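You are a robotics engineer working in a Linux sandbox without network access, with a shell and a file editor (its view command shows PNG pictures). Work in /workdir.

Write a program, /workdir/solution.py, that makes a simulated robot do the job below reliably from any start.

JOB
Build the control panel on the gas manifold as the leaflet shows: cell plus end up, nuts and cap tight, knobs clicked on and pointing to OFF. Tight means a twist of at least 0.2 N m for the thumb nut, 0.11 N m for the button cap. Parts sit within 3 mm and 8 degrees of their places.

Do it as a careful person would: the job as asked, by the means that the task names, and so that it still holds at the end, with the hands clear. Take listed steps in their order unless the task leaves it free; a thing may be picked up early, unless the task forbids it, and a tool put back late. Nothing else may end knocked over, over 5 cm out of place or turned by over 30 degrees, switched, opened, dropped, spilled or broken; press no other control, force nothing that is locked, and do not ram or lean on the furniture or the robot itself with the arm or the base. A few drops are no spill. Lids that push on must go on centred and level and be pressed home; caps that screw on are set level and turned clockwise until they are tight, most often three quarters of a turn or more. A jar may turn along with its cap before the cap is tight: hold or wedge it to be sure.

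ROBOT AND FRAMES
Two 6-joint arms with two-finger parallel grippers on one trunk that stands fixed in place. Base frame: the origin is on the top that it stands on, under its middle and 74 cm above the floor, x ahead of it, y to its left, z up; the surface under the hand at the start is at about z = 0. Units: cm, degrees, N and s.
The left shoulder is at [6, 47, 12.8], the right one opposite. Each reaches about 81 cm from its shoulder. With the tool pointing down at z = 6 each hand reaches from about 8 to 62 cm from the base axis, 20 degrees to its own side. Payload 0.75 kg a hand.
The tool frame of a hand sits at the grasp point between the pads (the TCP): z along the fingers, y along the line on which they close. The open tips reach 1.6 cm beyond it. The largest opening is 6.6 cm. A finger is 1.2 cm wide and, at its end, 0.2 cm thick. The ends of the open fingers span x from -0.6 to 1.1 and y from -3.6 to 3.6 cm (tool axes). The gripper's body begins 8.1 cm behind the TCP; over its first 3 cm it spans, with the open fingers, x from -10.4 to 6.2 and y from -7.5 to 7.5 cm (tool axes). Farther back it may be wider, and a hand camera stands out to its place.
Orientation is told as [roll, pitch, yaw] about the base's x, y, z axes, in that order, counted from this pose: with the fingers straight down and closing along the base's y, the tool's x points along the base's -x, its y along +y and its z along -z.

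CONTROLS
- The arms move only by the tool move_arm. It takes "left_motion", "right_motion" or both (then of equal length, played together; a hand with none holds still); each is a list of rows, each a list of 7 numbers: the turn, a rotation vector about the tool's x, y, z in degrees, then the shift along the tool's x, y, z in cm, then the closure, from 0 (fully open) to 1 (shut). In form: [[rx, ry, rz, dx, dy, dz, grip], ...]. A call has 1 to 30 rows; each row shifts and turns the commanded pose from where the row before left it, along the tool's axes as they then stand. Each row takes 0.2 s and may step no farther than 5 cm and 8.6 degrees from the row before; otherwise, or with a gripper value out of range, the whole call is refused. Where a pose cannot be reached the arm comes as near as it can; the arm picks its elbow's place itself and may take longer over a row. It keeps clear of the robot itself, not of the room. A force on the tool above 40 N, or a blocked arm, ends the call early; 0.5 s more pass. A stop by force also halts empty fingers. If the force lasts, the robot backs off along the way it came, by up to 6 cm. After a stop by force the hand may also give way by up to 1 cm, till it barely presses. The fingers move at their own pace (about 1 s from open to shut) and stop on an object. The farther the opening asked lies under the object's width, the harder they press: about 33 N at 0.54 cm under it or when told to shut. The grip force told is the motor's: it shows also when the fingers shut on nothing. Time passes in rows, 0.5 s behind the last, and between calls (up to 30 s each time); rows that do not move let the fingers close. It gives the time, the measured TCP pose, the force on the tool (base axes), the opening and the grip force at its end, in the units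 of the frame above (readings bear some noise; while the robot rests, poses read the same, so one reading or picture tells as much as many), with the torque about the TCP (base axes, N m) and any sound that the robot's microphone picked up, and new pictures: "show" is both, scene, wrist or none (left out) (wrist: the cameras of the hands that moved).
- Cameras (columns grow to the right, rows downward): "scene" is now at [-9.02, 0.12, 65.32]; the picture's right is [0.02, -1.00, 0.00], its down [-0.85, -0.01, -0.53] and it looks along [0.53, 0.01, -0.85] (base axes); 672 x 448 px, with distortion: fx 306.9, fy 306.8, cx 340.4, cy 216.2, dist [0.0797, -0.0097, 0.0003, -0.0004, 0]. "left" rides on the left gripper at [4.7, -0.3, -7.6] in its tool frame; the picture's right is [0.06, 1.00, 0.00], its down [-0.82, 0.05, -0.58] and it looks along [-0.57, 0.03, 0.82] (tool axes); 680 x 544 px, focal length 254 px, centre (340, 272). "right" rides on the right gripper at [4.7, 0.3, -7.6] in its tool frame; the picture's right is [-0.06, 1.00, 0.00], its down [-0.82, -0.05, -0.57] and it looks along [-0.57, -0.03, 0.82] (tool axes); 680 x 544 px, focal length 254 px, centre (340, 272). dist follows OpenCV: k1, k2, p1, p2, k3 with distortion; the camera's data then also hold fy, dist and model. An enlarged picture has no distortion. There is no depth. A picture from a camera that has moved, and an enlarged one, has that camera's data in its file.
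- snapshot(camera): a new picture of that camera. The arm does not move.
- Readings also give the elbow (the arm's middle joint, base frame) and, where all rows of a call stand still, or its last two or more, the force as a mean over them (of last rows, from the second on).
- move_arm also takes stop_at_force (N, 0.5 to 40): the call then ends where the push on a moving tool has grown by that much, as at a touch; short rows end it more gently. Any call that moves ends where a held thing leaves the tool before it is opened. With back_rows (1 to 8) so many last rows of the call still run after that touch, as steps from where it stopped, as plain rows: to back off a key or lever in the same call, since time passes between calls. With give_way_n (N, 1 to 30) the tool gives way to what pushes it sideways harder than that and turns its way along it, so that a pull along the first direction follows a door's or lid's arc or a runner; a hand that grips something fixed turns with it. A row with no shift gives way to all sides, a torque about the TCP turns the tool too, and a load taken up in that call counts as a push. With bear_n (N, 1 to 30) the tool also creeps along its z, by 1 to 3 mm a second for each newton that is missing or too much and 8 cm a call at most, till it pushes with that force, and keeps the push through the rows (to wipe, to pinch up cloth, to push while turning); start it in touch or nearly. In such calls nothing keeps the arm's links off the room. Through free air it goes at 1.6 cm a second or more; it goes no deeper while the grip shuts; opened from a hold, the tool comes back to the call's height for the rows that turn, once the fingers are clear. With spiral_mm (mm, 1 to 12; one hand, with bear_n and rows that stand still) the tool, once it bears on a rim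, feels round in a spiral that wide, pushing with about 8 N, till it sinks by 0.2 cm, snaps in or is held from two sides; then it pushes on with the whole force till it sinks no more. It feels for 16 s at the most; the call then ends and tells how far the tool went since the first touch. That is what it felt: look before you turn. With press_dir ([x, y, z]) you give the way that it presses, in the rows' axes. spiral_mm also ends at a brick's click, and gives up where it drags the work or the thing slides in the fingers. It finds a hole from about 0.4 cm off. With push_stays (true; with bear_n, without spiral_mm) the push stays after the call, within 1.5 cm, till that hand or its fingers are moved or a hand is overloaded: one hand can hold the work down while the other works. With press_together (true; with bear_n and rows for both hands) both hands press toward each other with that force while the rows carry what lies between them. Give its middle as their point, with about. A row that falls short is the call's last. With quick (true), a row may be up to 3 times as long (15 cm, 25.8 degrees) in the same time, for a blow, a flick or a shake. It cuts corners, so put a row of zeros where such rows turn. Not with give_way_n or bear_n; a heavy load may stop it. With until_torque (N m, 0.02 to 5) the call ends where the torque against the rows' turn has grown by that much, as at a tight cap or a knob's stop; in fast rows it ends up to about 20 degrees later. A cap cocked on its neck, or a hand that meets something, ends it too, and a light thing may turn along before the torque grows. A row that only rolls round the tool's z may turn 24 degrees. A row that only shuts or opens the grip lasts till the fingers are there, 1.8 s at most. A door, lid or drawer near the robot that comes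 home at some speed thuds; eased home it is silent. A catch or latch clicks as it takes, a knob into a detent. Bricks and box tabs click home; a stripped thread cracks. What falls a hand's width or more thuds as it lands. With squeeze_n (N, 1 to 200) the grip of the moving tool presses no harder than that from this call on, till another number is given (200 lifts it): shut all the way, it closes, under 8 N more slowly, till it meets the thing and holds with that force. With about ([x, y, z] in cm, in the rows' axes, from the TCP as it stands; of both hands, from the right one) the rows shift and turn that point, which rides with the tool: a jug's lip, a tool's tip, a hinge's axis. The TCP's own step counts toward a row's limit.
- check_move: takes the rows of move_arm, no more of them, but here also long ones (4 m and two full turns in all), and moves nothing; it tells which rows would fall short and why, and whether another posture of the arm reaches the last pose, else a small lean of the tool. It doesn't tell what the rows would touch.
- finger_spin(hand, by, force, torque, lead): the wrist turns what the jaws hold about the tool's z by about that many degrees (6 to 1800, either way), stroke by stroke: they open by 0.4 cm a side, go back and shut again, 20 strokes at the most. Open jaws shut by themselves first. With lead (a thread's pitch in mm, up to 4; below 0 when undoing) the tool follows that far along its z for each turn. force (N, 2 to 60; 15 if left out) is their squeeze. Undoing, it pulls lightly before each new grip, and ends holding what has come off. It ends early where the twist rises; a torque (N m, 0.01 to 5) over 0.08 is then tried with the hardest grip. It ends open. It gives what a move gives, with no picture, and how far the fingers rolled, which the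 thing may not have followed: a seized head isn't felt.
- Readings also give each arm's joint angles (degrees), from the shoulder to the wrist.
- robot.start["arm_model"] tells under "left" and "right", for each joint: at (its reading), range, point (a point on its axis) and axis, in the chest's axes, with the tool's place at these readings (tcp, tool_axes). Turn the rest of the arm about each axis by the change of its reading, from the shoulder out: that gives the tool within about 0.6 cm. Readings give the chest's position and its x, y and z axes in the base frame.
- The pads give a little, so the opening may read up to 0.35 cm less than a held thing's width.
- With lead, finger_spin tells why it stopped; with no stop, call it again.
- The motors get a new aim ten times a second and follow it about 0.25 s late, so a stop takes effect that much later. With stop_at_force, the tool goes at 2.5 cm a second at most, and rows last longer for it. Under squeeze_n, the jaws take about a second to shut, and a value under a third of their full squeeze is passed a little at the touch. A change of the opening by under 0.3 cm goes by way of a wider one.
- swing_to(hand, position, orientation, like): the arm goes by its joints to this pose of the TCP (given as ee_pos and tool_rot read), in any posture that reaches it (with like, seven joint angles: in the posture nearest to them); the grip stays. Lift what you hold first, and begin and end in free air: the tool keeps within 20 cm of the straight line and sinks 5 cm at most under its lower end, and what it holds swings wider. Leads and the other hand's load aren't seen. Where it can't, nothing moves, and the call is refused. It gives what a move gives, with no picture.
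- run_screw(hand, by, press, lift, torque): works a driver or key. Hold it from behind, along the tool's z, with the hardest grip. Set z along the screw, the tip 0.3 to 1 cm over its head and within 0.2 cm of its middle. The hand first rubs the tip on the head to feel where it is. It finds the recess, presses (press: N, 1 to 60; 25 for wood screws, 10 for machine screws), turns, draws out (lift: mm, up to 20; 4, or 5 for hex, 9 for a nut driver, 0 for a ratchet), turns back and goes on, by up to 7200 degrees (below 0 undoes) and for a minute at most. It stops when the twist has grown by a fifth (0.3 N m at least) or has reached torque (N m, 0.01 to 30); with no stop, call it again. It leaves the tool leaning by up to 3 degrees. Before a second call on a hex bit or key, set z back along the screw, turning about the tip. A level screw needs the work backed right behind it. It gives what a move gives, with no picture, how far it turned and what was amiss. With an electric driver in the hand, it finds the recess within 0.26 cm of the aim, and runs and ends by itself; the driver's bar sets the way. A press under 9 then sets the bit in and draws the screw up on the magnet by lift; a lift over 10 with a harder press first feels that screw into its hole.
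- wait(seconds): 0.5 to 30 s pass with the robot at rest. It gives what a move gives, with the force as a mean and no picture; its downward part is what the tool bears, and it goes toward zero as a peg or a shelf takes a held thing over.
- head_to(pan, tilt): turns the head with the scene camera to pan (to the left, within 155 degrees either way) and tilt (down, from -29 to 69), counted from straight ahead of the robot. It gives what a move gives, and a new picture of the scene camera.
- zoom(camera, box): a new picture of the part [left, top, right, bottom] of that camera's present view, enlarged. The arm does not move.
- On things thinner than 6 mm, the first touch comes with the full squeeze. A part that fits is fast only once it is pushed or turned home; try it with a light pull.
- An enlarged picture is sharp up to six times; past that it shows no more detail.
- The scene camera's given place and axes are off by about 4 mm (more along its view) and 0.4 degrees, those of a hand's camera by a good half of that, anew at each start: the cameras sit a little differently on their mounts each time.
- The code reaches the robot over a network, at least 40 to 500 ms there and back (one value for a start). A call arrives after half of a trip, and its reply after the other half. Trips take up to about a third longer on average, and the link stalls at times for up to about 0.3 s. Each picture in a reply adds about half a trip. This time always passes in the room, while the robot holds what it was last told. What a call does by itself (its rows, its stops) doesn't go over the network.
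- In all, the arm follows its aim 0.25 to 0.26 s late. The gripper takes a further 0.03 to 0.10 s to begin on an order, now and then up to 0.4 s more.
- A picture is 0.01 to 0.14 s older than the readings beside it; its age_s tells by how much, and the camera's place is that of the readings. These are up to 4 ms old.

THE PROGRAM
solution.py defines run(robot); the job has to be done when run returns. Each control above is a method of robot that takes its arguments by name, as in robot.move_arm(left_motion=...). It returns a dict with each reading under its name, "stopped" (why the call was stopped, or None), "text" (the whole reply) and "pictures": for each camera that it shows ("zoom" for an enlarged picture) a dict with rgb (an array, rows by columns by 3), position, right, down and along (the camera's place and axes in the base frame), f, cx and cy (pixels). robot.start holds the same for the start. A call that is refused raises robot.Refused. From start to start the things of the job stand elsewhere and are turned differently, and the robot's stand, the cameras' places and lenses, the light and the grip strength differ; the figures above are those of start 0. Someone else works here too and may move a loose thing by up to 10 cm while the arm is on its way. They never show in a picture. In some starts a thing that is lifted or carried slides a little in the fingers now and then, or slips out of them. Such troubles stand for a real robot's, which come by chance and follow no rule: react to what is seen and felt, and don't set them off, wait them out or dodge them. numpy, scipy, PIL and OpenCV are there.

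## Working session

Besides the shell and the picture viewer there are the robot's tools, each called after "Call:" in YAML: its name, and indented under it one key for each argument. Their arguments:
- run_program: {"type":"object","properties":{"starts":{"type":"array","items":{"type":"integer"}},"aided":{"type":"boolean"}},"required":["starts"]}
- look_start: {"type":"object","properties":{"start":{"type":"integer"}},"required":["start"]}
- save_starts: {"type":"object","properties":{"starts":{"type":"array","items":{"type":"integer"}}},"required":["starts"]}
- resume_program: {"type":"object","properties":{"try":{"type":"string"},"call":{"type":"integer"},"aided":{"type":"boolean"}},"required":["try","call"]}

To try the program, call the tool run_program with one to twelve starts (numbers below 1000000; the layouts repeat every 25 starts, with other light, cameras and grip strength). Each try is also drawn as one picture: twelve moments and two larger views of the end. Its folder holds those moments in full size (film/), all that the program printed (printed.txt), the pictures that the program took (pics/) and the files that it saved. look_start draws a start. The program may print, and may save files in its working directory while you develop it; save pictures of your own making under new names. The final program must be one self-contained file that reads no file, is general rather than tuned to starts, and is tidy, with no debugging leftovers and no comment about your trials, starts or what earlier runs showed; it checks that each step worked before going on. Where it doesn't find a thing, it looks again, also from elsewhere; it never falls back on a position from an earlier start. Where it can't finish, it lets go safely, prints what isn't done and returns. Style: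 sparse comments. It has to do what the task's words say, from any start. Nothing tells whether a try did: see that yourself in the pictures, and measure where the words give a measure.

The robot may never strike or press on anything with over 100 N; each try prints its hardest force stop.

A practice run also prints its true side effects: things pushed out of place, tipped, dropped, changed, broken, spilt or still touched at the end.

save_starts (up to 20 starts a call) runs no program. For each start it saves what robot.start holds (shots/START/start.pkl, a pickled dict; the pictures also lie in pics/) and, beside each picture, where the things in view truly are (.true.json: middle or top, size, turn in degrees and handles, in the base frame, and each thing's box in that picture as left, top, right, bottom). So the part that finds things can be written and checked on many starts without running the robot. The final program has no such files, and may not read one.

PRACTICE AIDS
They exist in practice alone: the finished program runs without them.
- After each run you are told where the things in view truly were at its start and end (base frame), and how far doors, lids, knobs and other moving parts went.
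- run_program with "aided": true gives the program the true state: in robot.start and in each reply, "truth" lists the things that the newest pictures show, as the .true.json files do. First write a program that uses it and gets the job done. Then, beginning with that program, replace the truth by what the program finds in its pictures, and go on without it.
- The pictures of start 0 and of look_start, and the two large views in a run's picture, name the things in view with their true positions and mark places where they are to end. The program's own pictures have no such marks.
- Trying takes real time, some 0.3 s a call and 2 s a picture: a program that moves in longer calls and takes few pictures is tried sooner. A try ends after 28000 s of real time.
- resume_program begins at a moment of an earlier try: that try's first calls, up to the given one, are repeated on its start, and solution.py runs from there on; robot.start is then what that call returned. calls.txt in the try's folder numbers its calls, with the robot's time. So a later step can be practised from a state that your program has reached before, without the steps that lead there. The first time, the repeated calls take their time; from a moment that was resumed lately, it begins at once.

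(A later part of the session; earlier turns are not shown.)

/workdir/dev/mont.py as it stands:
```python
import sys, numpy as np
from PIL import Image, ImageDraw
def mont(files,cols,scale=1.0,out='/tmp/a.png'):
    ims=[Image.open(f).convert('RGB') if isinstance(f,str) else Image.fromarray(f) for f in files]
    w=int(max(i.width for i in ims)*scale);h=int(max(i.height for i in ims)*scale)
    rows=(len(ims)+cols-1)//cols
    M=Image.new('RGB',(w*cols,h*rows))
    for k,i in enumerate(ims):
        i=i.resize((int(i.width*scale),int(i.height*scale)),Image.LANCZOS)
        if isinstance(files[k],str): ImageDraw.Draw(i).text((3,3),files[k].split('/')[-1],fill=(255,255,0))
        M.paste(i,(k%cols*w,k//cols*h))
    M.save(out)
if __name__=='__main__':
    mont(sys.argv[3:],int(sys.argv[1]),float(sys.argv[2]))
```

```bash
cd /workdir/dev; cat p71_find.py p4_fit.py
```

```text
# ---------------------------------------------------------------- finding things

ON_TABLE = [1, 1, 0.01, 0.01, 0.01, 15]


def agreement(view, kind, T):
    """How well the part's colour fills its outline and ends there, from -1 to 1."""
    inside = view.silhouette(kind.body, T)
    reach = 2 * int(0.3 * view.scale_at(T[:3, 3])) + 3
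    around = cv2.dilate(inside, np.ones((reach, reach), np.uint8)) > inside
    colour, clear = view.colours()[kind.colour], (view.blind | view.silhouette(kind.trim, T)) == 0
    v, u = (index[::7] for index in np.nonzero(clear & (inside > 0)))
    if len(u) < 4:
        return 0.0
    front = norm(apply(T, kind.middle) - view.eye) - min(kind.radius, kind.height / 2)
    inside = colour[v, u][~view.hidden(view.eye + front * view.ray(np.c_[u, v]))]
    around = colour[clear & around & ~view.known()]
    return inside.sum() / max(len(inside), len(u) / 3) - around.sum() / (len(around) + 20)


def read_pointer(view, T):
    """The knob's pose, turned to where its white line is."""
    a, r = np.meshgrid(np.radians(np.arange(360)), np.linspace(0.45, 1.35, 10), indexing='ij')
    P = np.stack([r * np.cos(a), r * np.sin(a), np.full(a.shape, KNOB.height)], -1)
    light = cv2.remap(view.tones, view.project(apply(T, P)).astype(np.float32), None, cv2.INTER_LINEAR)[..., 0]
    light = ndimage.gaussian_filter1d(light.mean(1), 4, mode='wrap')
    return T @ flat_pose(0, 0, 0, light.argmax()) if light.max() > 1.5 * np.median(light) else T


def settle(view, kind, T, spread, reach=0.45, prior=None):
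    """Fits a part near T; reach is in cm."""
    scale = view.scale_at(T[:3, 3])
    if kind is KNOB:
        T = read_pointer(view, refine([view], KNOB.body, T, spread, max(3, reach * scale), 5 / scale, prior).T)
        reach, prior = reach / 2, None if prior is None else pose(prior[:3, 3], swing(T[:3, 2], prior[:3, 2]) @ T[:3, :3])
    return refine([view], kind.shape, T, spread, max(3, reach * scale), np.clip(5 / scale, 0.08, 0.25), prior, max(1.5, kind.ribs * scale))


def identify(view, kind, guesses, span, spread=ON_TABLE):
    """The best fit of a part among guesses of its pose, each of which may be `span` off."""
    scale = view.scale_at(guesses[0][:3, 3])
    blur = float(np.clip(round(0.3 * scale), 3, 12))
    step = 0.6 * blur / scale
    leads = []
    for T in guesses:
        poses = grid(T, [span, span, 0, 0, 0, 0], [step, step, 1, 1, 1, 1])
        scores = edge_scores(view, kind.shape, poses, blur, max(0.3, kind.radius / 20))
        leads.append((scores.max(), poses[scores.argmax()]))
    leads = sorted(leads, key=lambda lead: -lead[0])[:16]
    leads = sorted(leads, key=lambda lead: -lead[0] * (0.3 + agreement(view, kind, lead[1])))[:5]
    fits = [settle(view, kind, T, spread) for _, T in leads]
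    return max((Thing(kind, f.T, f.share + agreement(view, kind, f.T) - 0.2 * (f.T[2, 2] < 0.9)) for f in fits), key=lambda thing: thing.score)


def resting_poses(kind, x, y):
    return [flat_pose(x, y, 0, yaw) @ rest for rest in kind.rests
            for yaw in (range(0, 360, 15) if kind is VALVE or abs(rest[2, 2]) < 0.9 else [0])]


def seeds(view, kind):
    """Places on the table where the picture shows a patch of the part's colour and size."""
    cell = 0.3
    P = np.stack(np.meshgrid(np.arange(-4, 76, cell), np.arange(-66, 62, cell), [min(kind.height / 2, 1.6)], indexing='ij'), -1)[:, :, 0]
    uv = view.project(P)
    colour = view.colours()[kind.colour] * ~view.known()
    colour = cv2.remap(colour, uv.astype(np.float32), None, cv2.INTER_LINEAR)
    size = min(kind.radius, 1.3 if kind is VALVE else 9) / cell
    patch = cv2.GaussianBlur(colour, (0, 0), 0.6 * size) - cv2.GaussianBlur(colour, (0, 0), 1.8 * size)
    peaks = (patch == ndimage.maximum_filter(patch, int(2.2 * size) | 1)) & (patch > 0.09)
    return P[peaks & view.shows(uv, 6)]


def find_parts(views, kinds):
    """All parts of these kinds that lie on the table in the views, the clearest first."""
    places = [(kind, p) for view in views for kind in kinds for p in seeds(view, kind)]
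    things, tried = [], []
    for kind, p in places:
        if any(kind is other and norm(p - q) < 1.2 for other, q in tried):
            continue
        tried.append((kind, p))
        view = max(views, key=lambda v: np.min([v.project(p), v.size - v.project(p)]))
        things.append(identify(view, kind, resting_poses(kind, *p[:2]), 1.5))
    found = []
    for thing in sorted(things, key=lambda thing: -thing.score):
        if thing.score > 1.1 and all(norm(thing.middle - other.middle) > 2.4 for other in found):
            found.append(thing)
    return found


def patches(view, kind):
    """The pixels at the middle of the largest unexplained patches of the part's colour and size."""
    mask = ndimage.binary_opening((view.colours()[kind.colour] > 0.5) & ~view.known(), iterations=2)
    _, _, stats, centres = cv2.connectedComponentsWithStats(mask.astype(np.uint8))
    sizes = [area / (view.scale_at(view.on_level(uv, 2)) ** 2) for area, uv in zip(stats[:, 4], centres)]
    full = 3 * kind.radius * max(kind.radius, kind.height / 2)
    return [centres[i] for i in np.argsort(sizes)[::-1] if i and 0.1 * full < sizes[i] < 2 * full][:3]


def attitudes(spins):
    """Rotations about 15 degrees apart, with so many spins about z for each direction of z."""
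    k = np.arange(180)
    angles = [(137.5 * i, np.degrees(np.arccos(1 - i / 89.5)), 360 * j / spins) for i in k for j in range(spins)]
    return Rotation.from_euler('ZYZ', angles, degrees=True).as_matrix()


def best_shift(views, kind, T, spans, step):
    """The best match of the part's edges in all views among shifts of T, with its score."""
    poses = grid(T, [*spans, 0, 0, 0], [step] * 6)
    blur = float(np.clip(round(step * views[0].scale_at(T[:3, 3])), 3, 12))
    scores = sum(edge_scores(view, kind.shape, poses, blur, max(0.3, kind.radius / 12)) for view in views)
    return scores.max(), poses[scores.argmax()]


def coloured(views, kind, P, blur):
    """How surely all views show the part's colour at the points; blur is in cm."""
    sigma = blur * views[0].scale_at(P.reshape(-1, 3).mean(0))
    masks = [cv2.GaussianBlur(view.colours()[kind.colour] * (view.blind == 0), (0, 0), sigma) for view in views]
    return np.prod([view.sample(mask, P) + 0.05 for view, mask in zip(views, masks)], 0)


def rough_poses(views, kind, near):
    """Scored guesses of a part's pose near a point."""
    if kind is FASCIA:
        leads = [best_shift(views, kind, flat_pose(*near[:2], 3.5, yaw), [7, 7, 3.6], 0.5) for yaw in range(-30, 31, 3)]
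        return leads + [(score, T @ flat_pose(0, 0, 0, 180)) for score, T in leads]
    body = kind.body.cloud(0.35)
    body, core, middle = body - body.mean(0), body.mean(0), flat_pose(*near[:2], 4.5)
    P = grid(middle, [4.5, 4.5, 4, 0, 0, 0], [0.25] * 6)[:, :3, 3]
    unknown = np.mean([view.sample(~view.known(), P) for view in views], 0)
    centres = [P[(coloured(views, kind, P, 0.6 * min(kind.radius, 1.5)) * (0.5 + unknown)).argmax()]]
    if kind is RING:
        centres.append(apply(best_shift(views, kind, middle, [4.5] * 3, 0.3)[1], core))
    turns, leads = attitudes(24 if kind is VALVE else 1), []
    for centre in centres:
        filled = coloured(views, kind, centre + body @ turns.transpose(0, 2, 1), 0.2) @ (body ** 2).sum(1)
        leads += [best_shift(views, kind, pose(centre - R @ core, R), [0.61] * 3, 0.3) for R in turns[np.argsort(-filled)[:180]]]
    return leads


def find_anyhow(views, kind, near):
    """A part that lies in any way near a point, from views of several sides."""
    scale, things = views[0].scale_at(near), []
    for _, T in sorted(rough_poses(views, kind, near), key=lambda lead: -lead[0])[:16]:
        fit = refine(views, kind.body if kind is KNOB else kind.shape, T, [1, 1, 1, 15, 15, 15],
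                     max(8, 0.45 * scale), 0.15, finest=max(1.5, 0.08 * scale))
        thing = Thing(kind, read_pointer(views[0], fit.T) if kind is KNOB else fit.T, studied=True)
        if fit.share > 0.55 and thing.floor > -0.5:
            thing.score = fit.share + np.mean([agreement(view, kind, fit.T) for view in views])
        things.append(thing)
    return max(things, key=lambda thing: thing.score)


def find_fixed(view, shape, T, spans):
    guess = search(view, shape, grid(T, [*spans[:2], 0, 0, 0, spans[2]], [0.5, 0.5, 1, 1, 1, 1.5]), 2.5, 0.8)[0]
    return refine([view], shape, guess, [2, 2, 0.01, 0.01, 0.01, 3], reach=3)


def find_fascia(whole, tiles):
    poses = np.concatenate([grid(flat_pose(24, 0, 0, yaw), [20, 24, 0, 0, 0, 0], [0.6, 1.2, 1, 1, 1, 1]) for yaw in range(-45, 46, 2)])
    fits = [refine(tiles, FASCIA.shape, T @ flat_pose(0, 0, 0, yaw), ON_TABLE, reach=10)
            for T in search(whole, FASCIA.body, poses, 2.5, 1.5, best=30)[::6] for yaw in (0, 180)]
    best = max(fits, key=lambda fit: fit.share)
    return Thing(FASCIA, best.T, best.share)


# ---------------------------------------------------------------- fitting shapes to pictures

class View:
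    """A picture with its camera's pose; `blind` marks the pixels that the robot covers."""

    def __init__(self, picture, camera=None):
        rgb = picture['rgb']
        self.f, self.c = picture['f'], np.array([picture['cx'], picture['cy']])
        if 'dist' in picture:
            K = np.array([[self.f, 0, self.c[0]], [0, picture['fy'], self.c[1]], [0, 0, 1]])
            flat = np.array([[self.f, 0, self.c[0]], [0, self.f, self.c[1]], [0, 0, 1]])
            rgb = cv2.undistort(rgb, K, np.array(picture['dist'], float), None, flat)
        self.rgb = rgb
        self.size = np.array(rgb.shape[1::-1])
        self.camera = camera_of(picture) if camera is None else camera
        self.blind = np.zeros(rgb.shape[:2], np.uint8)
        self.cover, self.maps, self.mat = [], {}, None
        r, g, b = cv2.split(cv2.GaussianBlur(rgb.astype(np.float32), (0, 0), 0.7))
        self.tones = cv2.merge([(r + g + b) / 3, 1.6 * (r - g), 0.8 * (g - b)])

    @property
    def eye(self):
        return self.camera[:3, 3]

    def seen_from(self, frame):
        """The same view with its poses told in another frame."""
        view = copy.copy(self)
        view.camera, view.cover = inv(frame) @ self.camera, [(shape, inv(frame) @ T) for shape, T in self.cover]
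        return view

    def project(self, P):
        Q = apply(inv(self.camera), P)
        return Q[..., :2] / np.maximum(Q[..., 2:], 0.3) * self.f + self.c

    def ray(self, uv):
        uv = np.asarray(uv, float)
        return unit(np.concatenate([(uv - self.c) / self.f, np.ones_like(uv[..., :1])], -1)) @ self.camera[:3, :3].T

    def on_level(self, uv, z):
        d = self.ray(uv)
        return self.eye + d * (z - self.eye[2]) / np.minimum(d[..., 2:], -0.02)

    def scale_at(self, p):
        return self.f / max(apply(inv(self.camera), p)[2], 2.0)

    def shows(self, uv, margin=3):
        return ((uv >= margin) & (uv < self.size - 1 - margin)).all(-1)

    def edges(self, shape, T, step):
        """The shape's edge samples that this view shows, in the shape's frame."""
        P, D, w = shape.edges(apply(inv(T), self.eye), step)
        W = apply(T, P)
        keep = self.shows(self.project(W)) & (apply(inv(self.camera), W)[:, 2] > 2) & ~self.hidden(W)
        return P[keep], D[keep], w[keep]

    def add_cover(self, items):
        self.cover = self.cover + [(shape, T) for shape, T in items if self.shows(self.project(apply(T, shape.cloud(0.6)))).any()]
        self.maps.pop('known', None)

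    def hidden(self, P):
        return np.any([np.zeros(len(P), bool)] + [shape.hides(apply(inv(T), P), apply(inv(T), self.eye)) for shape, T in self.cover], 0)

    def sample(self, image, P):
        """The image's values where the points appear, and zero outside it."""
        uv = self.project(P)
        u, v = np.moveaxis(np.clip(np.round(uv), 0, self.size - 1).astype(int), -1, 0)
        return image[v, u] * self.shows(uv)

    def normals(self, W, D):
        uv = self.project(W)
        along = unit(self.project(W + 0.02 * D) - uv)
        return uv, along[:, ::-1] * (1, -1)

    def nearest_edges(self, uv, normal, window):
        """The offset of the likeliest edge along each normal, and how clear it is (0 to 1)."""
        offsets = np.arange(-int(2 * window) - 3, int(2 * window) + 4)
        along = normal[:, ::-1] * (1, -1)
        tones = 0
        for side in (-1.5, 0, 1.5):
            at = ((uv + side * along)[:, None] + offsets[:, None] * normal[:, None]).astype(np.float32)
            tones = tones + cv2.remap(self.tones, at, None, cv2.INTER_LINEAR, borderMode=cv2.BORDER_REPLICATE) / 3
        slope = norm(tones[:, 2:] - tones[:, :-2], axis=-1)
        before, here, after = slope[:, :-2], slope[:, 1:-1], slope[:, 2:]
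        strength = here / (tones[:, 2:-2, 0] + 14)
        clear = strength ** 2 / (strength ** 2 + 0.012) * ((here >= before) & (here >= after))
        k = (clear * strength ** 0.3 * np.exp(-0.5 * (offsets[2:-2] / window) ** 2)).argmax(1)
        a, b, c, clear = (values[np.arange(len(k)), k] for values in (before, here, after, clear))
        return offsets[2:-2][k] + np.clip(0.5 * (a - c) / np.minimum(a - 2 * b + c, -1e-6), -0.5, 0.5), clear

    def silhouette(self, shape, T, step=0.4):
        mask = np.zeros(self.rgb.shape[:2], np.uint8)
        for P in shape.skins(step):
            cv2.fillConvexPoly(mask, cv2.convexHull((8 * self.project(apply(T, P))).astype(np.int32)), 1, shift=3)
        return mask

    def known(self):
        """Marks the pixels that show the robot or other known things."""
        if 'known' not in self.maps:
            masks = [self.silhouette(shape, T, 0.6) for shape, T in self.cover]
            self.maps['known'] = cv2.dilate(np.max([self.blind, *masks], 0), np.ones((3, 3), np.uint8)) > 0
        return self.maps['known']

    def colours(self):
        """Soft masks of the parts' colours, judged against the mat's."""
        if 'colours' not in self.maps:
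            r, g, b = cv2.split(np.log((cv2.GaussianBlur(self.rgb.astype(np.float32), (0, 0), 1) + 4) / self.mat))
            light, red, yellow = (r + g + b) / 3, r - g, g - b
            green = (np.abs(red) < 0.05) & (np.abs(yellow) < 0.06) & (light > -0.9)
            if green.mean() > 0.03:
                light -= np.percentile(light[green], 60)

            def over(x, level, width):
                return np.clip((x - level) / width + 0.5, 0, 1)

            plain = over(0.12, yellow, 0.1) * over(red, 0.1, 0.08) * over(0.5, red, 0.1)
            self.maps['colours'] = {
                'brass': over(yellow, 0.42, 0.12) * over(red, 0.15, 0.1), 'red': over(red, 0.7, 0.2) * over(0.3, yellow, 0.2),
                'blue': over(-yellow - red / 2, 0.36, 0.15), 'black': plain * over(-0.6, light, 0.25),
                'steel': plain * over(light, -0.7, 0.25) * over(0.02, yellow, 0.06)}
        return self.maps['colours']

    def edge_maps(self, blur):
        """Soft maps of where edges of eight directions lie."""
        if blur in self.maps:
            return self.maps[blur]
        tones = cv2.GaussianBlur(self.tones, (0, 0), max(0.6, blur / 3))
        gain = max(1, blur / 3) / 4 / (tones[..., :1] + 14)
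        gx, gy = (cv2.Sobel(tones, cv2.CV_32F, *d) * gain for d in ((1, 0), (0, 1)))
        size = np.sqrt((gx * gx + gy * gy).sum(-1)) + 1e-6
        maps = []
        for a in np.arange(8) * np.pi / 8:
            share = ((np.float32(np.cos(a)) * gx + np.float32(np.sin(a)) * gy) ** 2).sum(-1) / size ** 2
            strength = cv2.GaussianBlur(share ** 4 * size ** 2 / (size ** 2 + 0.012), (0, 0), blur / 2)
            maps.append(strength - cv2.blur(strength, (int(6 * blur) | 1,) * 2))
        self.maps[blur] = np.array(maps) * (self.blind == 0)
        return self.maps[blur]


def camera_of(picture):
    axes = np.array([picture['right'], picture['down'], picture['along']]).T
    return pose(picture['position'], Rotation.from_matrix(axes).as_matrix())


def mat_colour(picture):
    rgb = picture['rgb'].reshape(-1, 3).astype(np.float32) + 4
    green = rgb[:, 1] / np.sqrt(rgb[:, 0] * rgb[:, 2])
    return np.median(rgb[(green > np.percentile(green, 90)) & (rgb[:, 1] > 50)], 0)


class Fit:
    """A fitted pose, the share of its edges that were found, and the information on its nudge."""

    def __init__(self, T, share=0.0, count=0, information=None):
        self.T, self.share, self.count, self.information = T, share, count, information


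def edge_scores(view, shape, poses, blur, step):
    """How well the shape's edges lie on the picture's at each pose; all poses are near the first."""
    P, D, w = view.edges(shape, poses[0], step)
    maps = view.edge_maps(blur)
    scores = []
    for chunk in np.array_split(poses, len(poses) // 400 + 1):
        uv = view.project(apply_each(chunk, P))
        d = view.project(apply_each(chunk, P + 0.02 * D)) - uv
        k = np.round(np.arctan2(d[..., 1], d[..., 0]) * 8 / np.pi + 4).astype(int) % 8
        u, v = np.moveaxis(np.clip(np.round(uv), 0, view.size - 1).astype(int), -1, 0)
        scores.append((maps[k, v, u] * view.shows(uv)) @ w)
    return np.concatenate(scores)


def search(view, shape, poses, blur, step, best=1):
    return poses[np.argsort(-edge_scores(view, shape, poses, blur, step), kind='stable')[:best]]


def refine(views, shape, T, spread, reach=8, step=0.3, prior=None, finest=1.5):
    """Pulls the shape's edges onto those in the views; spread is the doubt on each part of a nudge."""
    prior = T if prior is None else prior
    stiffness = np.diag(1 / np.square(np.maximum(spread, 1e-4)))
    for window in np.geomspace(max(reach, finest), finest, 7):
        rows, found, total = [], 0.0, 0.0
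        for view in views:
            P, D, w = view.edges(shape, T, step)
            if not len(P):
                continue
            uv, n = view.normals(apply(T, P), D @ T[:3, :3].T)
            at, clear = view.nearest_edges(uv, n, window)
            rows.append((view, P, n, uv + at[:, None] * n, w * clear))
            found += (w * (clear > 0.2) * (np.abs(at) < 1.2 * finest)).sum()
            total += w.sum()
        if total < 6:
            return Fit(prior)
        for _ in range(3):
            H, slope = np.zeros((6, 6)), np.zeros(6)
            for view, P, n, target, w in rows:
                W = apply(T, P)
                Q = apply(inv(view.camera), W)
                miss = ((view.project(W) - target) * n).sum(1)
                pull = np.c_[n, -(n * Q[:, :2]).sum(1) / Q[:, 2]] * view.f / Q[:, 2:] @ view.camera[:3, :3].T
                J = np.c_[pull, np.radians(np.cross(W - T[:3, 3], pull))]
                weight = w / (1 + (miss / (0.6 * window)) ** 2) ** 2 * min(1, 40 / w.sum().clip(1)) / (0.5 * window) ** 2
                H += J.T @ (J * weight[:, None])
                slope += J.T @ (weight * miss)
            T = nudged(T, -np.linalg.solve(H + stiffness, slope + stiffness @ gap(T, prior)))
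    return Fit(T, found / total, total, H)


def grid(T, spans, steps):
    """T itself, then nudges of it on a grid."""
    axes = [np.arange(-int(s / d), int(s / d) + 1) * d for s, d in zip(spans, steps)]
    v = np.r_[np.zeros((1, 6)), np.stack(np.meshgrid(*axes), -1).reshape(-1, 6)]
    poses = np.tile(T, (len(v), 1, 1))
    poses[:, :3, 3] += v[:, :3]
    poses[:, :3, :3] = turn(v[:, 3:]) @ T[:3, :3]
    return poses
```

```bash
cd /workdir/runs; grep -h -B4 "stroke 0" 020_start*/log.txt | grep -E "lowered|stroke 0|call" | cut -c1-200 | head -70; cd ../dev; python mont.py 3 0.6 ../runs/020_start1/n069.jpg ../runs/020_start1/n070.jpg ../runs/020_start1/n071.jpg ../runs/020_start1/n072.jpg ../runs/020_start1/n074.jpg ../runs/020_start1/n075.jpg
```

```text
       call 306 move_arm {'bear_n': 6, 'spiral_mm': 3} {'stopped': 'stopped in row 2 (right hand): it sank and bears again, or is held from two sides; the commanded pose is now the measured one', 'the
 557.4     lowered [-0.03 -0.05  0.52  0.86 -0.36 -0.12] [-8.5 -7.1 12.4] 1
 564.4     stroke 0 149 0.02 False [0.05 0.07 1.86] 2.31
       call 416 move_arm {'bear_n': 6, 'spiral_mm': 3} {'stopped': 'stopped in row 2 (left hand): it sank and bears again, or is held from two sides; the commanded pose is now the measured one', 'the 
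 774.5     lowered [-0.06 -0.19  0.66 -1.63 -1.25 -0.3 ] [-0.9  0.1  7.4] 1
 778.1     stroke 0 -78 -0.04 True [-0.59 -0.48  1.58] 2.31
1272.7     lowered [ 0.    0.    0.32  0.22 -0.97 -0.  ] [1.4 0.  7.3] 0
1276.4     stroke 0 26 -0.25 True [-0.01  0.03  1.19] 2.31
 436.2     lowered [ 0.09  0.04  0.35 -0.17 -0.87 -0.07] [ 0.2 -1.4  9.8] 8
 441.9     stroke 0 149 0.04 False [0.1  0.01 1.26] 2.48
       call 388 move_arm {'bear_n': 6, 'spiral_mm': 3} {'stopped': 'stopped in row 2 (left hand): it sank and bears again, or is held from two sides; the commanded pose is now the measured one', 'the 
 603.0     lowered [-0.08 -0.27  1.02 -0.3   0.37 -0.53] [-11.6   8.    7.4] 5
 608.5     stroke 0 150 0.01 False [ 0.17 -0.71  2.95] 2.48
       call 290 move_arm {'bear_n': 6, 'spiral_mm': 3} {'stopped': 'stopped in row 2 (right hand): it sank and bears again, or is held from two sides; the commanded pose is now the measured one', 'the
 537.6     lowered [ 0.12 -0.1   0.58  0.82 -0.25  0.02] [-0.9  0.1 14.5] 1
 544.4     stroke 0 149 0.0 False [ 0.12 -0.05  1.4 ] 2.31
 722.1     lowered [-0.04  0.09  0.7  -0.07  0.06 -0.02] [-0.9  3.2  8.8] 5
 729.0     stroke 0 149 0.01 False [0.1  0.05 1.73] 2.34
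       call 258 move_arm {'bear_n': 6, 'spiral_mm': 3} {'stopped': 'stopped in row 2 (right hand): it sank and bears again, or is held from two sides; the commanded pose is now the measured one', 'the
 422.8     lowered [ 0.02 -0.06  0.47  1.09  0.27 -0.09] [-1.4 -0.9 14.7] 1
 429.0     stroke 0 149 0.04 False [0.05 0.01 1.36] 2.31
       call 378 move_arm {'bear_n': 6, 'spiral_mm': 3} {'stopped': 'stopped in row 2 (left hand): it sank and bears again, or is held from two sides; the commanded pose is now the measured one', 'the 
 636.2     lowered [-0.21  0.08  0.74  0.95 -0.07  0.1 ] [-8.4  7.4  8.1] 3
 642.1     stroke 0 149 0.02 False [-0.38  0.03  1.95] 2.31
       call 904 move_arm {} {'stops so far': '1, the hardest at 49 N'}
1441.0     stroke 0 149 0.03 False [0.   0.12 2.18] 2.99
       call 241 move_arm {'bear_n': 6, 'spiral_mm': 3} {'stopped': 'stopped in row 2 (right hand): it sank and bears again, or is held from two sides; the commanded pose is now the measured one', 'the
 419.5     lowered [0.25 0.07 0.44 0.34 0.48 0.  ] [-1.3 -2.6 13.6] 1
 426.1     stroke 0 150 0.04 False [0.12 0.16 1.4 ] 2.33
 592.8     lowered [-0.17 -0.09  0.75  0.04  0.4  -0.09] [-2.9  2.7 15.7] 6
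 599.1     stroke 0 150 -0.03 False [ 0.05 -0.15  1.63] 2.33
       call 274 move_arm {'bear_n': 6, 'spiral_mm': 3} {'the right tool went since the first touch': [-0.03, -0.03, 0.0]}
 457.1     lowered [ 0.04 -0.1   0.59 -0.28 -0.33 -0.09] [2.7 4.8 7.3] 0
 461.9     stroke 0 149 0.05 False [ 0.08 -0.01  1.46] 2.31
       call 400 move_arm {'bear_n': 6, 'spiral_mm': 3} {'stopped': 'stopped in row 2 (left hand): it sank and bears again, or is held from two sides; the commanded pose is now the measured one', 'the 
 684.3     lowered [-0.14  0.1   0.73  0.33 -0.62 -0.06] [-6.   9.2 10.6] 4
 690.1     stroke 0 149 -0.02 False [-0.19 -0.    2.11] 2.48
 443.3     lowered [ 0.17 -0.03  0.5  -0.39 -0.85 -0.22] [ 1.3  2.2 10.4] 7
 449.1     stroke 0 149 0.03 False [ 0.11 -0.02  1.29] 2.3
       call 400 move_arm {'bear_n': 6, 'spiral_mm': 3} {'the left tool went since the first touch': [-0.1, -0.01, -0.02]}
 625.9     lowered [-0.21 -0.06  0.66 -0.53 -1.57 -1.28] [14.3 -4.8  7.3] 2
 632.2     stroke 0 149 -0.01 False [ 0.05 -0.04  1.65] 2.3
       call 440 move_arm {} {'stops so far': 1}
 699.7     stroke 0 149 0.05 False [ 0.18 -0.06  1.52] 2.32
 397.1     lowered [-0.02 -0.02  0.48 -0.19 -0.14  0.08] [-3.9 -2.6 17.4] 8
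 402.9     stroke 0 150 0.05 False [0.06 0.07 1.49] 2.31
       call 361 move_arm {'bear_n': 6, 'spiral_mm': 3} {'stopped': 'stopped in row 2 (left hand): it sank and bears again, or is held from two sides; the commanded pose is now the measured one', 'the 
 582.2     lowered [ 0.12 -0.08  0.69  0.69  0.31  0.19] [-4.3  4.  14.1] 3
 589.1     stroke 0 149 0.04 False [ 0.25 -0.07  1.72] 2.33
1308.8     lowered [ 0.16  0.01  0.55 -0.32 -0.07  0.03] [-0.6 -1.4  9.1] 7
1314.7     stroke 0 149 0.03 False [ 0.13 -0.01  2.  ] 3.09
 811.8     lowered [ 0.    0.01  0.53 -0.08 -0.35  0.16] [-1.7 -0.2  7.2] 6
 818.1     stroke 0 149 0.01 False [0.07 0.11 1.5 ] 2.31
1016.0     lowered [ 0.02 -0.18  0.79 -0.42  0.39 -0.1 ] [ 0.5 -1.4  7.3] 6
1022.5     stroke 0 150 0.01 False [ 0.02 -0.12  1.78] 2.31
1263.1     lowered [-0.01  0.02  0.29  1.75 -0.29  0.  ] [-2.7  2.   9.4] 1
1266.2     stroke 0 -54 -0.17 True [-0.13 -0.04  1.16] 2.34
1395.3     lowered [-0.    0.    0.28  0.55 -2.53  0.1 ] [-0.6  0.6  7.8] 1
1398.2     stroke 0 -85 -0.1 True [-0.25 -0.24  1.27] 2.38
       call 264 move_arm {'bear_n': 6, 'spiral_mm': 3} {'the right tool went since the first touch': [0.02, 0.0, -0.11]}
 482.4     lowered [ 0.04 -0.06  0.35  0.09 -0.45 -3.05] [-7.6 -9.9 15.9] 1
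 487.8     stroke 0 150 0.06 False [0.07 0.07 1.03] 2.29
       call 376 move_arm {'bear_n': 6, 'spiral_mm': 3} {'stopped': 'stopped in row 2 (left hand): it sank and bears again, or is held from two sides; the commanded pose is now the measured one', 'the 
 683.5     lowered [ 0.19 -0.1   0.71  0.07 -0.73 -0.1 ] [-5.3  3.6  7.8] 2
 690.2     stroke 0 149 0.0 False [ 0.27 -0.08  1.71] 2.37
       call 325 move_arm {'bear_n': 6, 'spiral_mm': 3} {'stopped': 'stopped in row 2 (left hand): it sank and bears again, or is held from two sides; the commanded pose is now the measured one', 'the 
 560.2     lowered [-0.09 -0.14  0.74 -1.97 -0.23  0.32] [ 0.1 -1.7  8.5] 1
 566.3     stroke 0 149 0.06 False [-0.03 -0.01  1.69] 2.33
 711.5     lowered [ 0.07 -0.03  0.51  0.19 -0.95  0.26] [-1.4 -1.3  6.2] 6
 719.2     stroke 0 149 0.01 False [ 0.07 -0.07  1.85] 2.33
```

View /tmp/a.png

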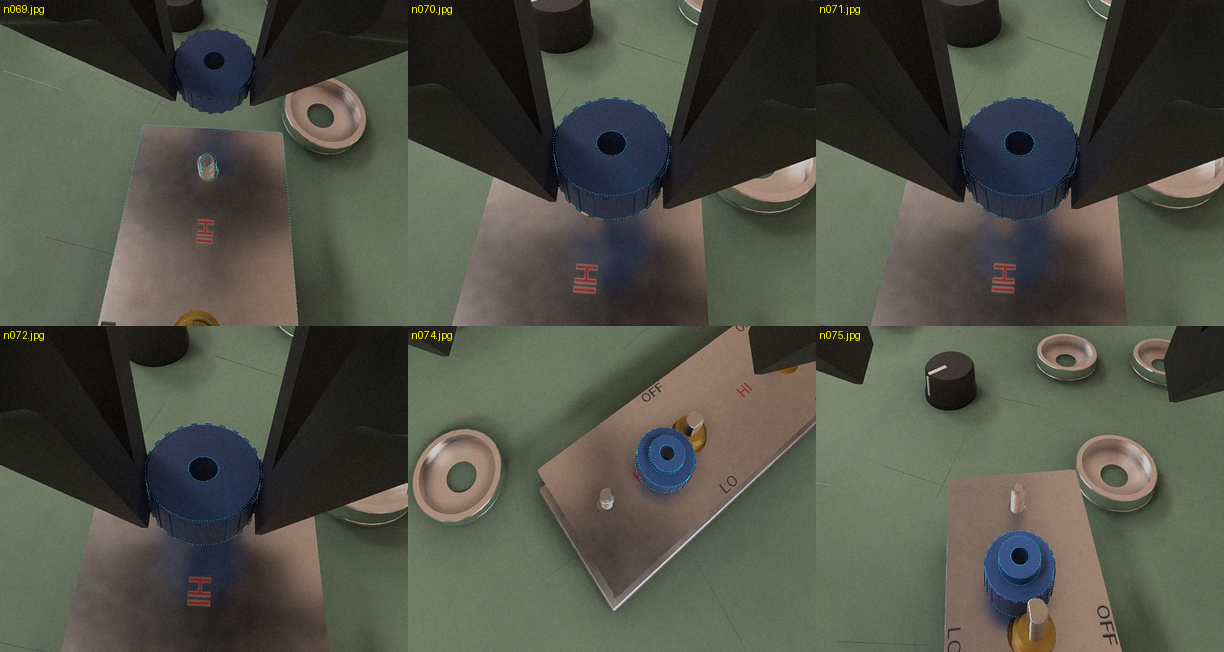

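```bash
cd /workdir/runs; show(){ echo "=== start $1"; awk -v a=$2 -v b=$3 '{t=$1+0; if(t>0) on=(t>=a && t<=b); if(on) print}' 020_start$1/log.txt | grep -v "^ck" | awk '!/locate/ || !s[$1]++' | cut -c1-${4:-175}; }; show 6 1500 1650; show 7 950 1050; show 9 1400 1460; show 11 900 1060
```

```text
=== start 6
1504.5     lowered [ 0.02  0.04 -0.01  0.48 -0.25 -0.02] [-1.3  0.   8.4] 6
1504.5 #153 hand 0.86 [-0.02 -0.    0.01  0.03 -0.38  0.01] 4.65
1504.5     inserted dial ring [ 0.03  0.03 -0.02  0.19 -0.49 -0.03] []
1504.5 #154 hand 0.89 [ 0.   -0.   -0.    0.03 -0.02  0.01] 4.65
1509.5 #155 fitted dial ring 0.88 [-0.02 -0.08 -0.06 -0.12 -0.28  0.  ]
1509.5     PLAN dial ring left [44.27 10.66  0.6 ] 1.0 -> None cost 0.2 width 4.8 lean 8
1512.9 #156 look dial ring 1.57 [ 0.09 -0.1  -0.01  0.   -0.   -0.02]
1516.7 #157 look dial ring 1.61 [-0.03 -0.08  0.03  0.   -0.   -0.03]
1520.7     grip [ 0.02 -0.01 -0.07] 4.68 25.8 [-2.4  3.   3.8]
1522.2 #158 hand 0.9 [-0.02  0.01 -0.04 -0.05  0.07  0.05] 4.68
1526.2 #159 hand 0.84 [ 0.01 -0.   -0.01  0.    0.22 -0.  ] 4.68
1526.2 #160 site 0.61 [ 0.09 -0.28 -0.02 -0.09  0.07  0.14]
1530.1 #161 hand 0.67 [ -1.26  -0.01  -0.46  -0.21 -30.2   -0.35] 4.55
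       call 799 move_arm {} {'left hand out of reach, approached as far as the arm can': 'row 6 (row 6: joint 2, 5 at its end (1 is at the shoulder); short by 1.1 cm and 4.0 d
1533.3     TROUBLE left hand out of reach, approached as far as the arm can
   LOOSE [('cap', 45, 3, 1.8), ('knob', 54, 40, 1.8), ('knob', 45, 36, 1.8), ('knob', 14, 23, 1.8), ('knob', 46, 50, 1.8), ('ring', 27, 3, 1.6), ('ring', 42, 28, 1.5), ('cell'
1543.5 #162 scene
1543.5     PLAN dial ring left [27.09  2.72  0.6 ] 1.0 -> None cost 0.2 width 4.8 lean 0
1558.9 #163 look dial ring 1.57 [ 0.17 -0.12  0.11 -0.    0.   -2.63]
1562.8 #164 look dial ring 1.69 [-0.01 -0.03  0.04 -0.   -0.    0.  ]
1566.8     grip [-0.04 -0.01 -0.07] 4.65 26.4 [-0.1  0.1  7.8]
1568.3 #165 hand 0.94 [ 0.02  0.01 -0.04  0.28 -0.13 -0.  ] 4.65
1572.0 #166 hand 0.91 [ 0.    0.    0.   -0.03 -0.07  0.01] 4.65
1572.0 #167 site 0.57 [-0.01 -0.09  0.11  0.01 -0.09  0.02]
1576.0 #168 hand 0.88 [ 0.02 -0.    0.04  0.02  2.55 -0.  ] 4.65
1587.4     lowered [ 0.12 -0.11 -0.04 -0.36 -0.68 -0.45] [-2.   1.8 11.4] 8
1587.4 #169 hand 0.85 [ 0.02  0.   -0.01 -0.01  0.78  0.  ] 4.64
1587.4     inserted dial ring [ 0.1  -0.1  -0.03  0.19 -0.12 -0.45] []
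1587.4 #170 hand 0.85 [ 0.    0.   -0.    0.    0.02 -0.01] 4.64
1592.4 #171 fitted dial ring 0.81 [-0.01 -0.19 -0.05 -0.03 -0.21  0.02]
1592.4     PLAN dial ring left [42.08 27.54  0.6 ] 1.0 -> None cost 0.3 width 4.8 lean 8
1598.5 #172 look dial ring 1.55 [ 0.03 -0.09 -0.11  0.   -0.    0.07]
1602.6 #173 look dial ring 1.62 [-0.01 -0.04  0.04  0.    0.    0.01]
1609.0     grip [ 0.03 -0.15 -0.17] 4.62 25.7 [-1.1 -0.2  0.1]
1610.5 #174 hand 0.89 [ 0.02  0.02 -0.04 -0.17 -0.01  0.18] 4.62
1615.6 #175 hand 0.87 [ 0.02  0.   -0.01 -0.12  0.23  0.12] 4.62
1615.6 #176 site 0.74 [ 0.01 -0.15  0.2   0.09 -0.06  0.1 ]
1619.6 #177 hand 0.97 [ -0.8   -0.    -0.24   0.07 -34.74   0.12] 4.56
       call 853 move_arm {} {'stopped': 'stopped in row 8 (left hand): the force on the tool passed its limit at 40 N (the readings are from after the stop); the commanded pos
1623.6     TROUBLE stopped in row 8 (left hand): the force on the tool passed its limit at 40 N (the readings are from after the stop); the commanded pose is now the measured 
       call 854 move_arm {} {'stops so far': '1, the hardest at 40 N'}
       call 855 move_arm {} {'stops so far': '1, the hardest at 40 N'}
1630.3 #178 hand 0.93 [-0.04  0.   -0.16 -0.2  -6.68 -0.88] 4.56
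       call 857 move_arm {} {'stops so far': '1, the hardest at 40 N'}
       call 858 move_arm {} {'stops so far': '1, the hardest at 40 N'}
       call 859 move_arm {} {'stops so far': '1, the hardest at 40 N'}
       call 860 move_arm {} {'stops so far': '1, the hardest at 40 N'}
       call 861 move_arm {} {'stops so far': '1, the hardest at 40 N'}
1636.8     lowered [ 0.47 -0.23  0.16 -0.03 -0.64 -0.13] [-3.   2.3  7.5] 4
       call 862 move_arm {} {'stops so far': '1, the hardest at 40 N'}
       call 863 move_arm {'squeeze_n': 200} {'stops so far': '1, the hardest at 40 N'}
       call 864 move_arm {} {'stops so far': '1, the hardest at 40 N'}
1641.0 #179 look dial ring 1.62 [ 0.19 -0.32 -0.08 -0.   -0.    1.05]
       call 866 move_arm {'squeeze_n': 200} {'stops so far': '1, the hardest at 40 N'}
       call 867 move_arm {} {'stops so far': '1, the hardest at 40 N'}
       call 868 move_arm {} {'stops so far': '1, the hardest at 40 N'}
   LOOSE [('cap', 45, 3, 1.8), ('knob', 54, 40, 1.8), ('knob', 45, 36, 1.8), ('knob', 46, 50, 1.8), ('knob', 14, 23, 1.8), ('ring', 43, 27, 1.5), ('cell', 12, -7, 1.3)]
1649.2 #180 scene
1649.2     PLAN dial ring left [42.85 26.96  0.6 ] 1.0 -> None cost 0.4 width 4.8 lean 0
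       call 874 move_arm {} {'stops so far': '1, the hardest at 40 N'}
=== start 7
 958.8     lowered [ 0.11 -0.1  -0.04 -1.29 -1.41 -0.34] [ 2.1 -3.6  7. ] 12
 958.8 #102 hand 0.76 [ 0.03  0.    0.01  0.16 -0.03 -0.16] 4.62
 958.8     inserted dial ring [ 0.09 -0.08 -0.05 -1.44 -1.3  -0.21] []
 958.8 #103 hand 0.76 [ 0.    0.   -0.    0.02  0.07 -0.02] 4.62
 963.9 #104 fitted dial ring 0.78 [ 0.1   0.05 -0.07 -0.02 -0.28 -0.06]
 963.9     PLAN dial ring left [51.36 48.6   0.6 ] 1.0 -> None cost 1.5 width 4.8 lean 22
 969.1 #105 look dial ring 1.65 [-0.19 -0.63 -0.07 -0.    0.   -3.75]
 974.8 #106 look dial ring 1.64 [-0.   -0.07 -0.12  0.   -0.   -2.71]
       call 555 move_arm {'stop_at_force': 14} {'stopped': "stopped in row 3 (left hand): the force on the tool changed by as much as was asked; the commanded pose now lies on
 977.5     TROUBLE stopped in row 3 (left hand): the force on the tool changed by as much as was asked; the commanded pose now lies on the row's line, as far along as the tool
   LOOSE [('knob', 28, 34, 1.9), ('knob', 51, 31, 1.8), ('knob', 19, 37, 1.8), ('knob', 36, 32, 1.8), ('cap', 15, -35, 1.8), ('cell', 36, 4, 1.6), ('ring', 51, 49, 1.5)]
 986.4 #107 scene
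 986.4     PLAN dial ring left [51.36 48.6   0.6 ] 1.0 -> None cost 1.5 width 4.8 lean 22
 998.0 #108 look dial ring 1.52 [-0.22 -0.65 -0.02 -0.    0.    0.6 ]
1002.0 #109 look dial ring 1.57 [-0.03 -0.02 -0.04  0.   -0.   -2.43]
1006.4     grip [ 0.03 -0.01 -0.07] 4.59 28.1 [-2.1 -0.2  5.3]
1008.0 #110 hand 0.99 [-0.07  0.    0.1  -0.04 -0.85 -0.12] 4.59
1017.0 #111 hand 0.94 [-0.03  0.01  0.01 -0.24  1.71 -0.65] 4.55
1017.0 #112 site 0.69 [-0.1   0.2   0.03  0.02 -0.03  0.19]
       call 577 move_arm {} {'stopped': 'stopped in row 7 (left hand): the force on the tool passed its limit at 40 N (the readings are from after the stop); the commanded pos
1020.4     TROUBLE stopped in row 7 (left hand): the force on the tool passed its limit at 40 N (the readings are from after the stop); the commanded pose is now the measured 
       call 578 move_arm {} {'stops so far': '1, the hardest at 40 N'}
       call 579 move_arm {} {'stops so far': '1, the hardest at 40 N'}
       call 580 move_arm {} {'stops so far': '1, the hardest at 40 N'}
1031.1 #113 hand 0.98 [-0.37 -0.01 -0.16  0.05 -5.36  0.18] 4.55
       call 582 move_arm {} {'stops so far': '1, the hardest at 40 N'}
       call 583 move_arm {} {'stops so far': '1, the hardest at 40 N'}
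       call 584 move_arm {} {'stops so far': '1, the hardest at 40 N'}
       call 585 move_arm {} {'stops so far': '1, the hardest at 40 N'}
       call 586 move_arm {} {'stops so far': '1, the hardest at 40 N'}
       call 587 move_arm {} {'stops so far': '1, the hardest at 40 N'}
       call 588 move_arm {} {'stops so far': '1, the hardest at 40 N'}
1040.3     lowered [ 0.1   0.14  0.01 -0.4  -0.11 -1.2 ] [-1.5 -5.6 14. ] 4
       call 589 move_arm {} {'stops so far': '1, the hardest at 40 N'}
       call 590 move_arm {'squeeze_n': 200} {'stops so far': '1, the hardest at 40 N'}
       call 591 move_arm {} {'stops so far': '1, the hardest at 40 N'}
1044.7 #114 look dial ring 1.6 [-0.1   0.01 -0.04 -0.    0.    0.01]
       call 593 move_arm {'squeeze_n': 200} {'stops so far': '1, the hardest at 40 N'}
       call 594 move_arm {} {'stops so far': '1, the hardest at 40 N'}
       call 595 move_arm {} {'stops so far': '1, the hardest at 40 N'}
   LOOSE [('knob', 28, 34, 1.9), ('knob', 51, 31, 1.8), ('knob', 19, 37, 1.8), ('cap', 15, -35, 1.8), ('knob', 36, 32, 1.8), ('cell', 36, 4, 1.6), ('ring', 22, 0, 1.6)]
=== start 9
1419.4     lowered [-0.17 -0.   -0.1  -4.21 -3.28 -0.42] [ 3.9 -7.3  8. ] 4
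1419.4     inserted dial ring [-0.17 -0.   -0.1  -4.21 -3.28 -0.42] []
1419.4 #158 hand 0.8 [ 0.06 -0.   -0.03  0.3   4.43 -0.33] 4.52
1422.4 #159 fitted dial ring 0.78 [-0.13 -0.01 -0.13 -0.06 -0.22 -0.  ]
1422.4     PLAN dial ring left [62.31 37.86  0.6 ] 1.0 -> None cost 1.6 width 4.8 lean 22
1431.4 #160 look dial ring 1.5 [ 0.19  0.07 -0.04 -0.   -0.    0.  ]
1435.3 #161 look dial ring 1.67 [-0.    0.01  0.   -0.   -0.    0.01]
1443.2     grip [-0.03 -0.06 -0.14] 4.68 32.6 [-0.5  1.5  4.2]
1444.6 #162 hand 0.97 [ 0.   -0.01 -0.03  0.08  0.92  0.22] 4.68
       call 848 move_arm {} {'stopped': 'stopped in row 25 (left hand): the force on the tool passed its limit at 43 N (the readings are from after the stop); the commanded po
1450.3     TROUBLE stopped in row 25 (left hand): the force on the tool passed its limit at 43 N (the readings are from after the stop); the commanded pose is now the measured
       call 849 move_arm {} {'stops so far': '1, the hardest at 43 N'}
       call 850 move_arm {} {'stops so far': '1, the hardest at 43 N'}
       call 851 move_arm {} {'stops so far': '1, the hardest at 43 N'}
=== start 11
 902.7     lowered [-0.02 -0.01 -0.02  0.15 -0.17  0.15] [-0.4  0.8 11. ] 7
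 902.7 #101 hand 0.76 [-0.01  0.    0.01 -0.01 -0.37  0.01] 4.62
 902.7     inserted dial ring [-0.01 -0.02 -0.03 -0.17 -0.37  0.14] []
 902.7 #102 hand 0.76 [ 0.    0.    0.   -0.01  0.    0.  ] 4.62
 907.2 #103 fitted dial ring 0.83 [-0.01  0.12 -0.09 -0.46 -0.07 -0.03]
 907.2     PLAN dial ring left [44.64 37.03  0.6 ] 1.0 -> None cost 0.2 width 4.8 lean 8
 910.9 #104 look dial ring 1.58 [ 0.16  0.14 -0.1   0.   -0.   -0.39]
 914.6 #105 look dial ring 1.56 [-0.01 -0.03  0.01  0.    0.    0.  ]
 922.0     grip [ 0.14  0.04 -0.03] 4.69 32.4 [ 1.5 -0.3 -0.7]
 923.5 #106 hand 0.83 [-0.19  0.02 -0.03 -0.22 -0.26  0.23] 4.69
 929.3 #107 hand 0.86 [ 0.01  0.   -0.   -0.09  0.1   0.08] 4.69
 929.3 #108 site 0.8 [ 0.09 -0.15  0.15 -0.05 -0.08  0.02]
 933.3 #109 hand 0.44 [-0.44 -0.   -0.69 -0.21 -2.49  0.17] 4.66
 933.3     TROUBLE the dial ring does not sit well in the hand
 939.6 #110 hand 0.39 [-0.45 -0.   -0.77 -0.42  1.    0.46] 4.66
 945.5     lowered [ 0.34 -0.1   1.48 -0.63  0.3  -0.55] [ 5.6 -3.4 22.6] 0
 949.4 #111 look dial ring 1.53 [ 0.8  -1.53  0.08 -0.    0.    0.01]
   LOOSE [('knob', 26, 46, 1.9), ('knob', 57, 38, 1.9), ('knob', 18, 34, 1.9), ('cap', 17, -29, 1.8), ('knob', 43, 20, 1.8), ('cell', 8, -29, 1.7), ('ring', 23, -2, 1.6)]
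 959.0 #112 scene
 959.0     PLAN dial ring right [23.06 -1.65  0.6 ] 1.0 -> None cost 0.1 width 4.8 lean 0
 972.6 #113 look dial ring 1.56 [ 0.03 -0.02 -0.06  0.   -0.    1.2 ]
 976.5 #114 look dial ring 1.59 [ 0.05 -0.03 -0.19  0.   -0.    0.36]
 986.8     grip [0.15 0.19 0.15] 4.53 33.1 [-0.9  1.   7.9]
 988.2 #115 hand 0.94 [ 0.03  0.    0.06 -0.   -0.45  0.  ] 4.53
 992.0 #116 hand 0.92 [ 0.01 -0.   -0.01  0.16  0.09 -0.01] 4.53
 992.0 #117 site 0.73 [ 0.15  0.01 -0.21  0.06 -0.01 -0.  ]
 995.8 #118 hand 0.94 [ 0.    0.   -0.   -0.11  0.    0.  ] 4.53
1005.5     lowered [-0.06 -0.01 -0.07 -0.17  0.03 -0.36] [1.4 1.  6.9] 6
1005.5 #119 hand 0.9 [-0.   -0.    0.01  0.14 -0.05 -0.  ] 4.53
1005.5     inserted dial ring [-0.05 -0.01 -0.08 -0.24 -0.1  -0.36] []
1005.5 #120 hand 0.92 [-0.    0.    0.   -0.01 -0.05 -0.  ] 4.53
1011.2 #121 fitted dial ring 0.92 [-0.08 -0.01 -0.09  0.33 -0.43 -0.01]
1017.1     PLAN knob left [25.61 46.14  1.3 ] 1.0 -> None cost 0.1 width 3.5 lean 0
1020.0 #122 look knob 1.73 [ 0.04  0.25 -0.1   0.   -0.   -0.54]
1023.7 #123 look knob 1.69 [-0.03 -0.02  0.05  0.   -0.   -0.04]
1031.2     grip [-0.02  0.02 -0.02] 3.41 32.8 [-0.2  0.   7.8]
1032.6 #124 hand 0.88 [-0.02  0.02  0.12  0.09  0.61 -0.12] 3.41
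1038.6 #125 hand 0.86 [ 0.   -0.01 -0.01  0.17 -0.4   0.3 ] 3.39
1038.6 #126 site 0.79 [ 0.11 -0.13  0.11  0.02 -0.16 -0.02]
1042.2 #127 hand 0.65 [ -0.92  -0.06  -0.17   1.69 -23.85  -2.88] 3.39
       call 644 move_arm {} {'stopped': 'stopped in row 2 (left hand): the force on the tool passed its limit at 49 N (the readings are from after the stop); the commanded pos
1047.4     TROUBLE stopped in row 2 (left hand): the force on the tool passed its limit at 49 N (the readings are from after the stop); the commanded pose is now the measured 
       call 645 move_arm {} {'stops so far': '1, the hardest at 49 N'}
       call 646 move_arm {} {'stops so far': '1, the hardest at 49 N'}
1055.3 #128 hand 0.89 [ -0.54   0.07  -0.31  -4.07 -16.95   3.21] 3.39
       call 648 move_arm {} {'stops so far': '1, the hardest at 49 N'}
       call 649 move_arm {} {'stops so far': '1, the hardest at 49 N'}
       call 650 move_arm {} {'stops so far': '1, the hardest at 49 N'}
       call 651 move_arm {} {'stops so far': '1, the hardest at 49 N'}
       call 652 move_arm {} {'stops so far': '1, the hardest at 49 N'}
       call 653 move_arm {} {'stops so far': '1, the hardest at 49 N'}
       call 654 move_arm {} {'stops so far': '1, the hardest at 49 N'}
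       call 655 move_arm {} {'stops so far': '1, the hardest at 49 N'}
       call 656 move_arm {} {'stops so far': '1, the hardest at 49 N'}
```

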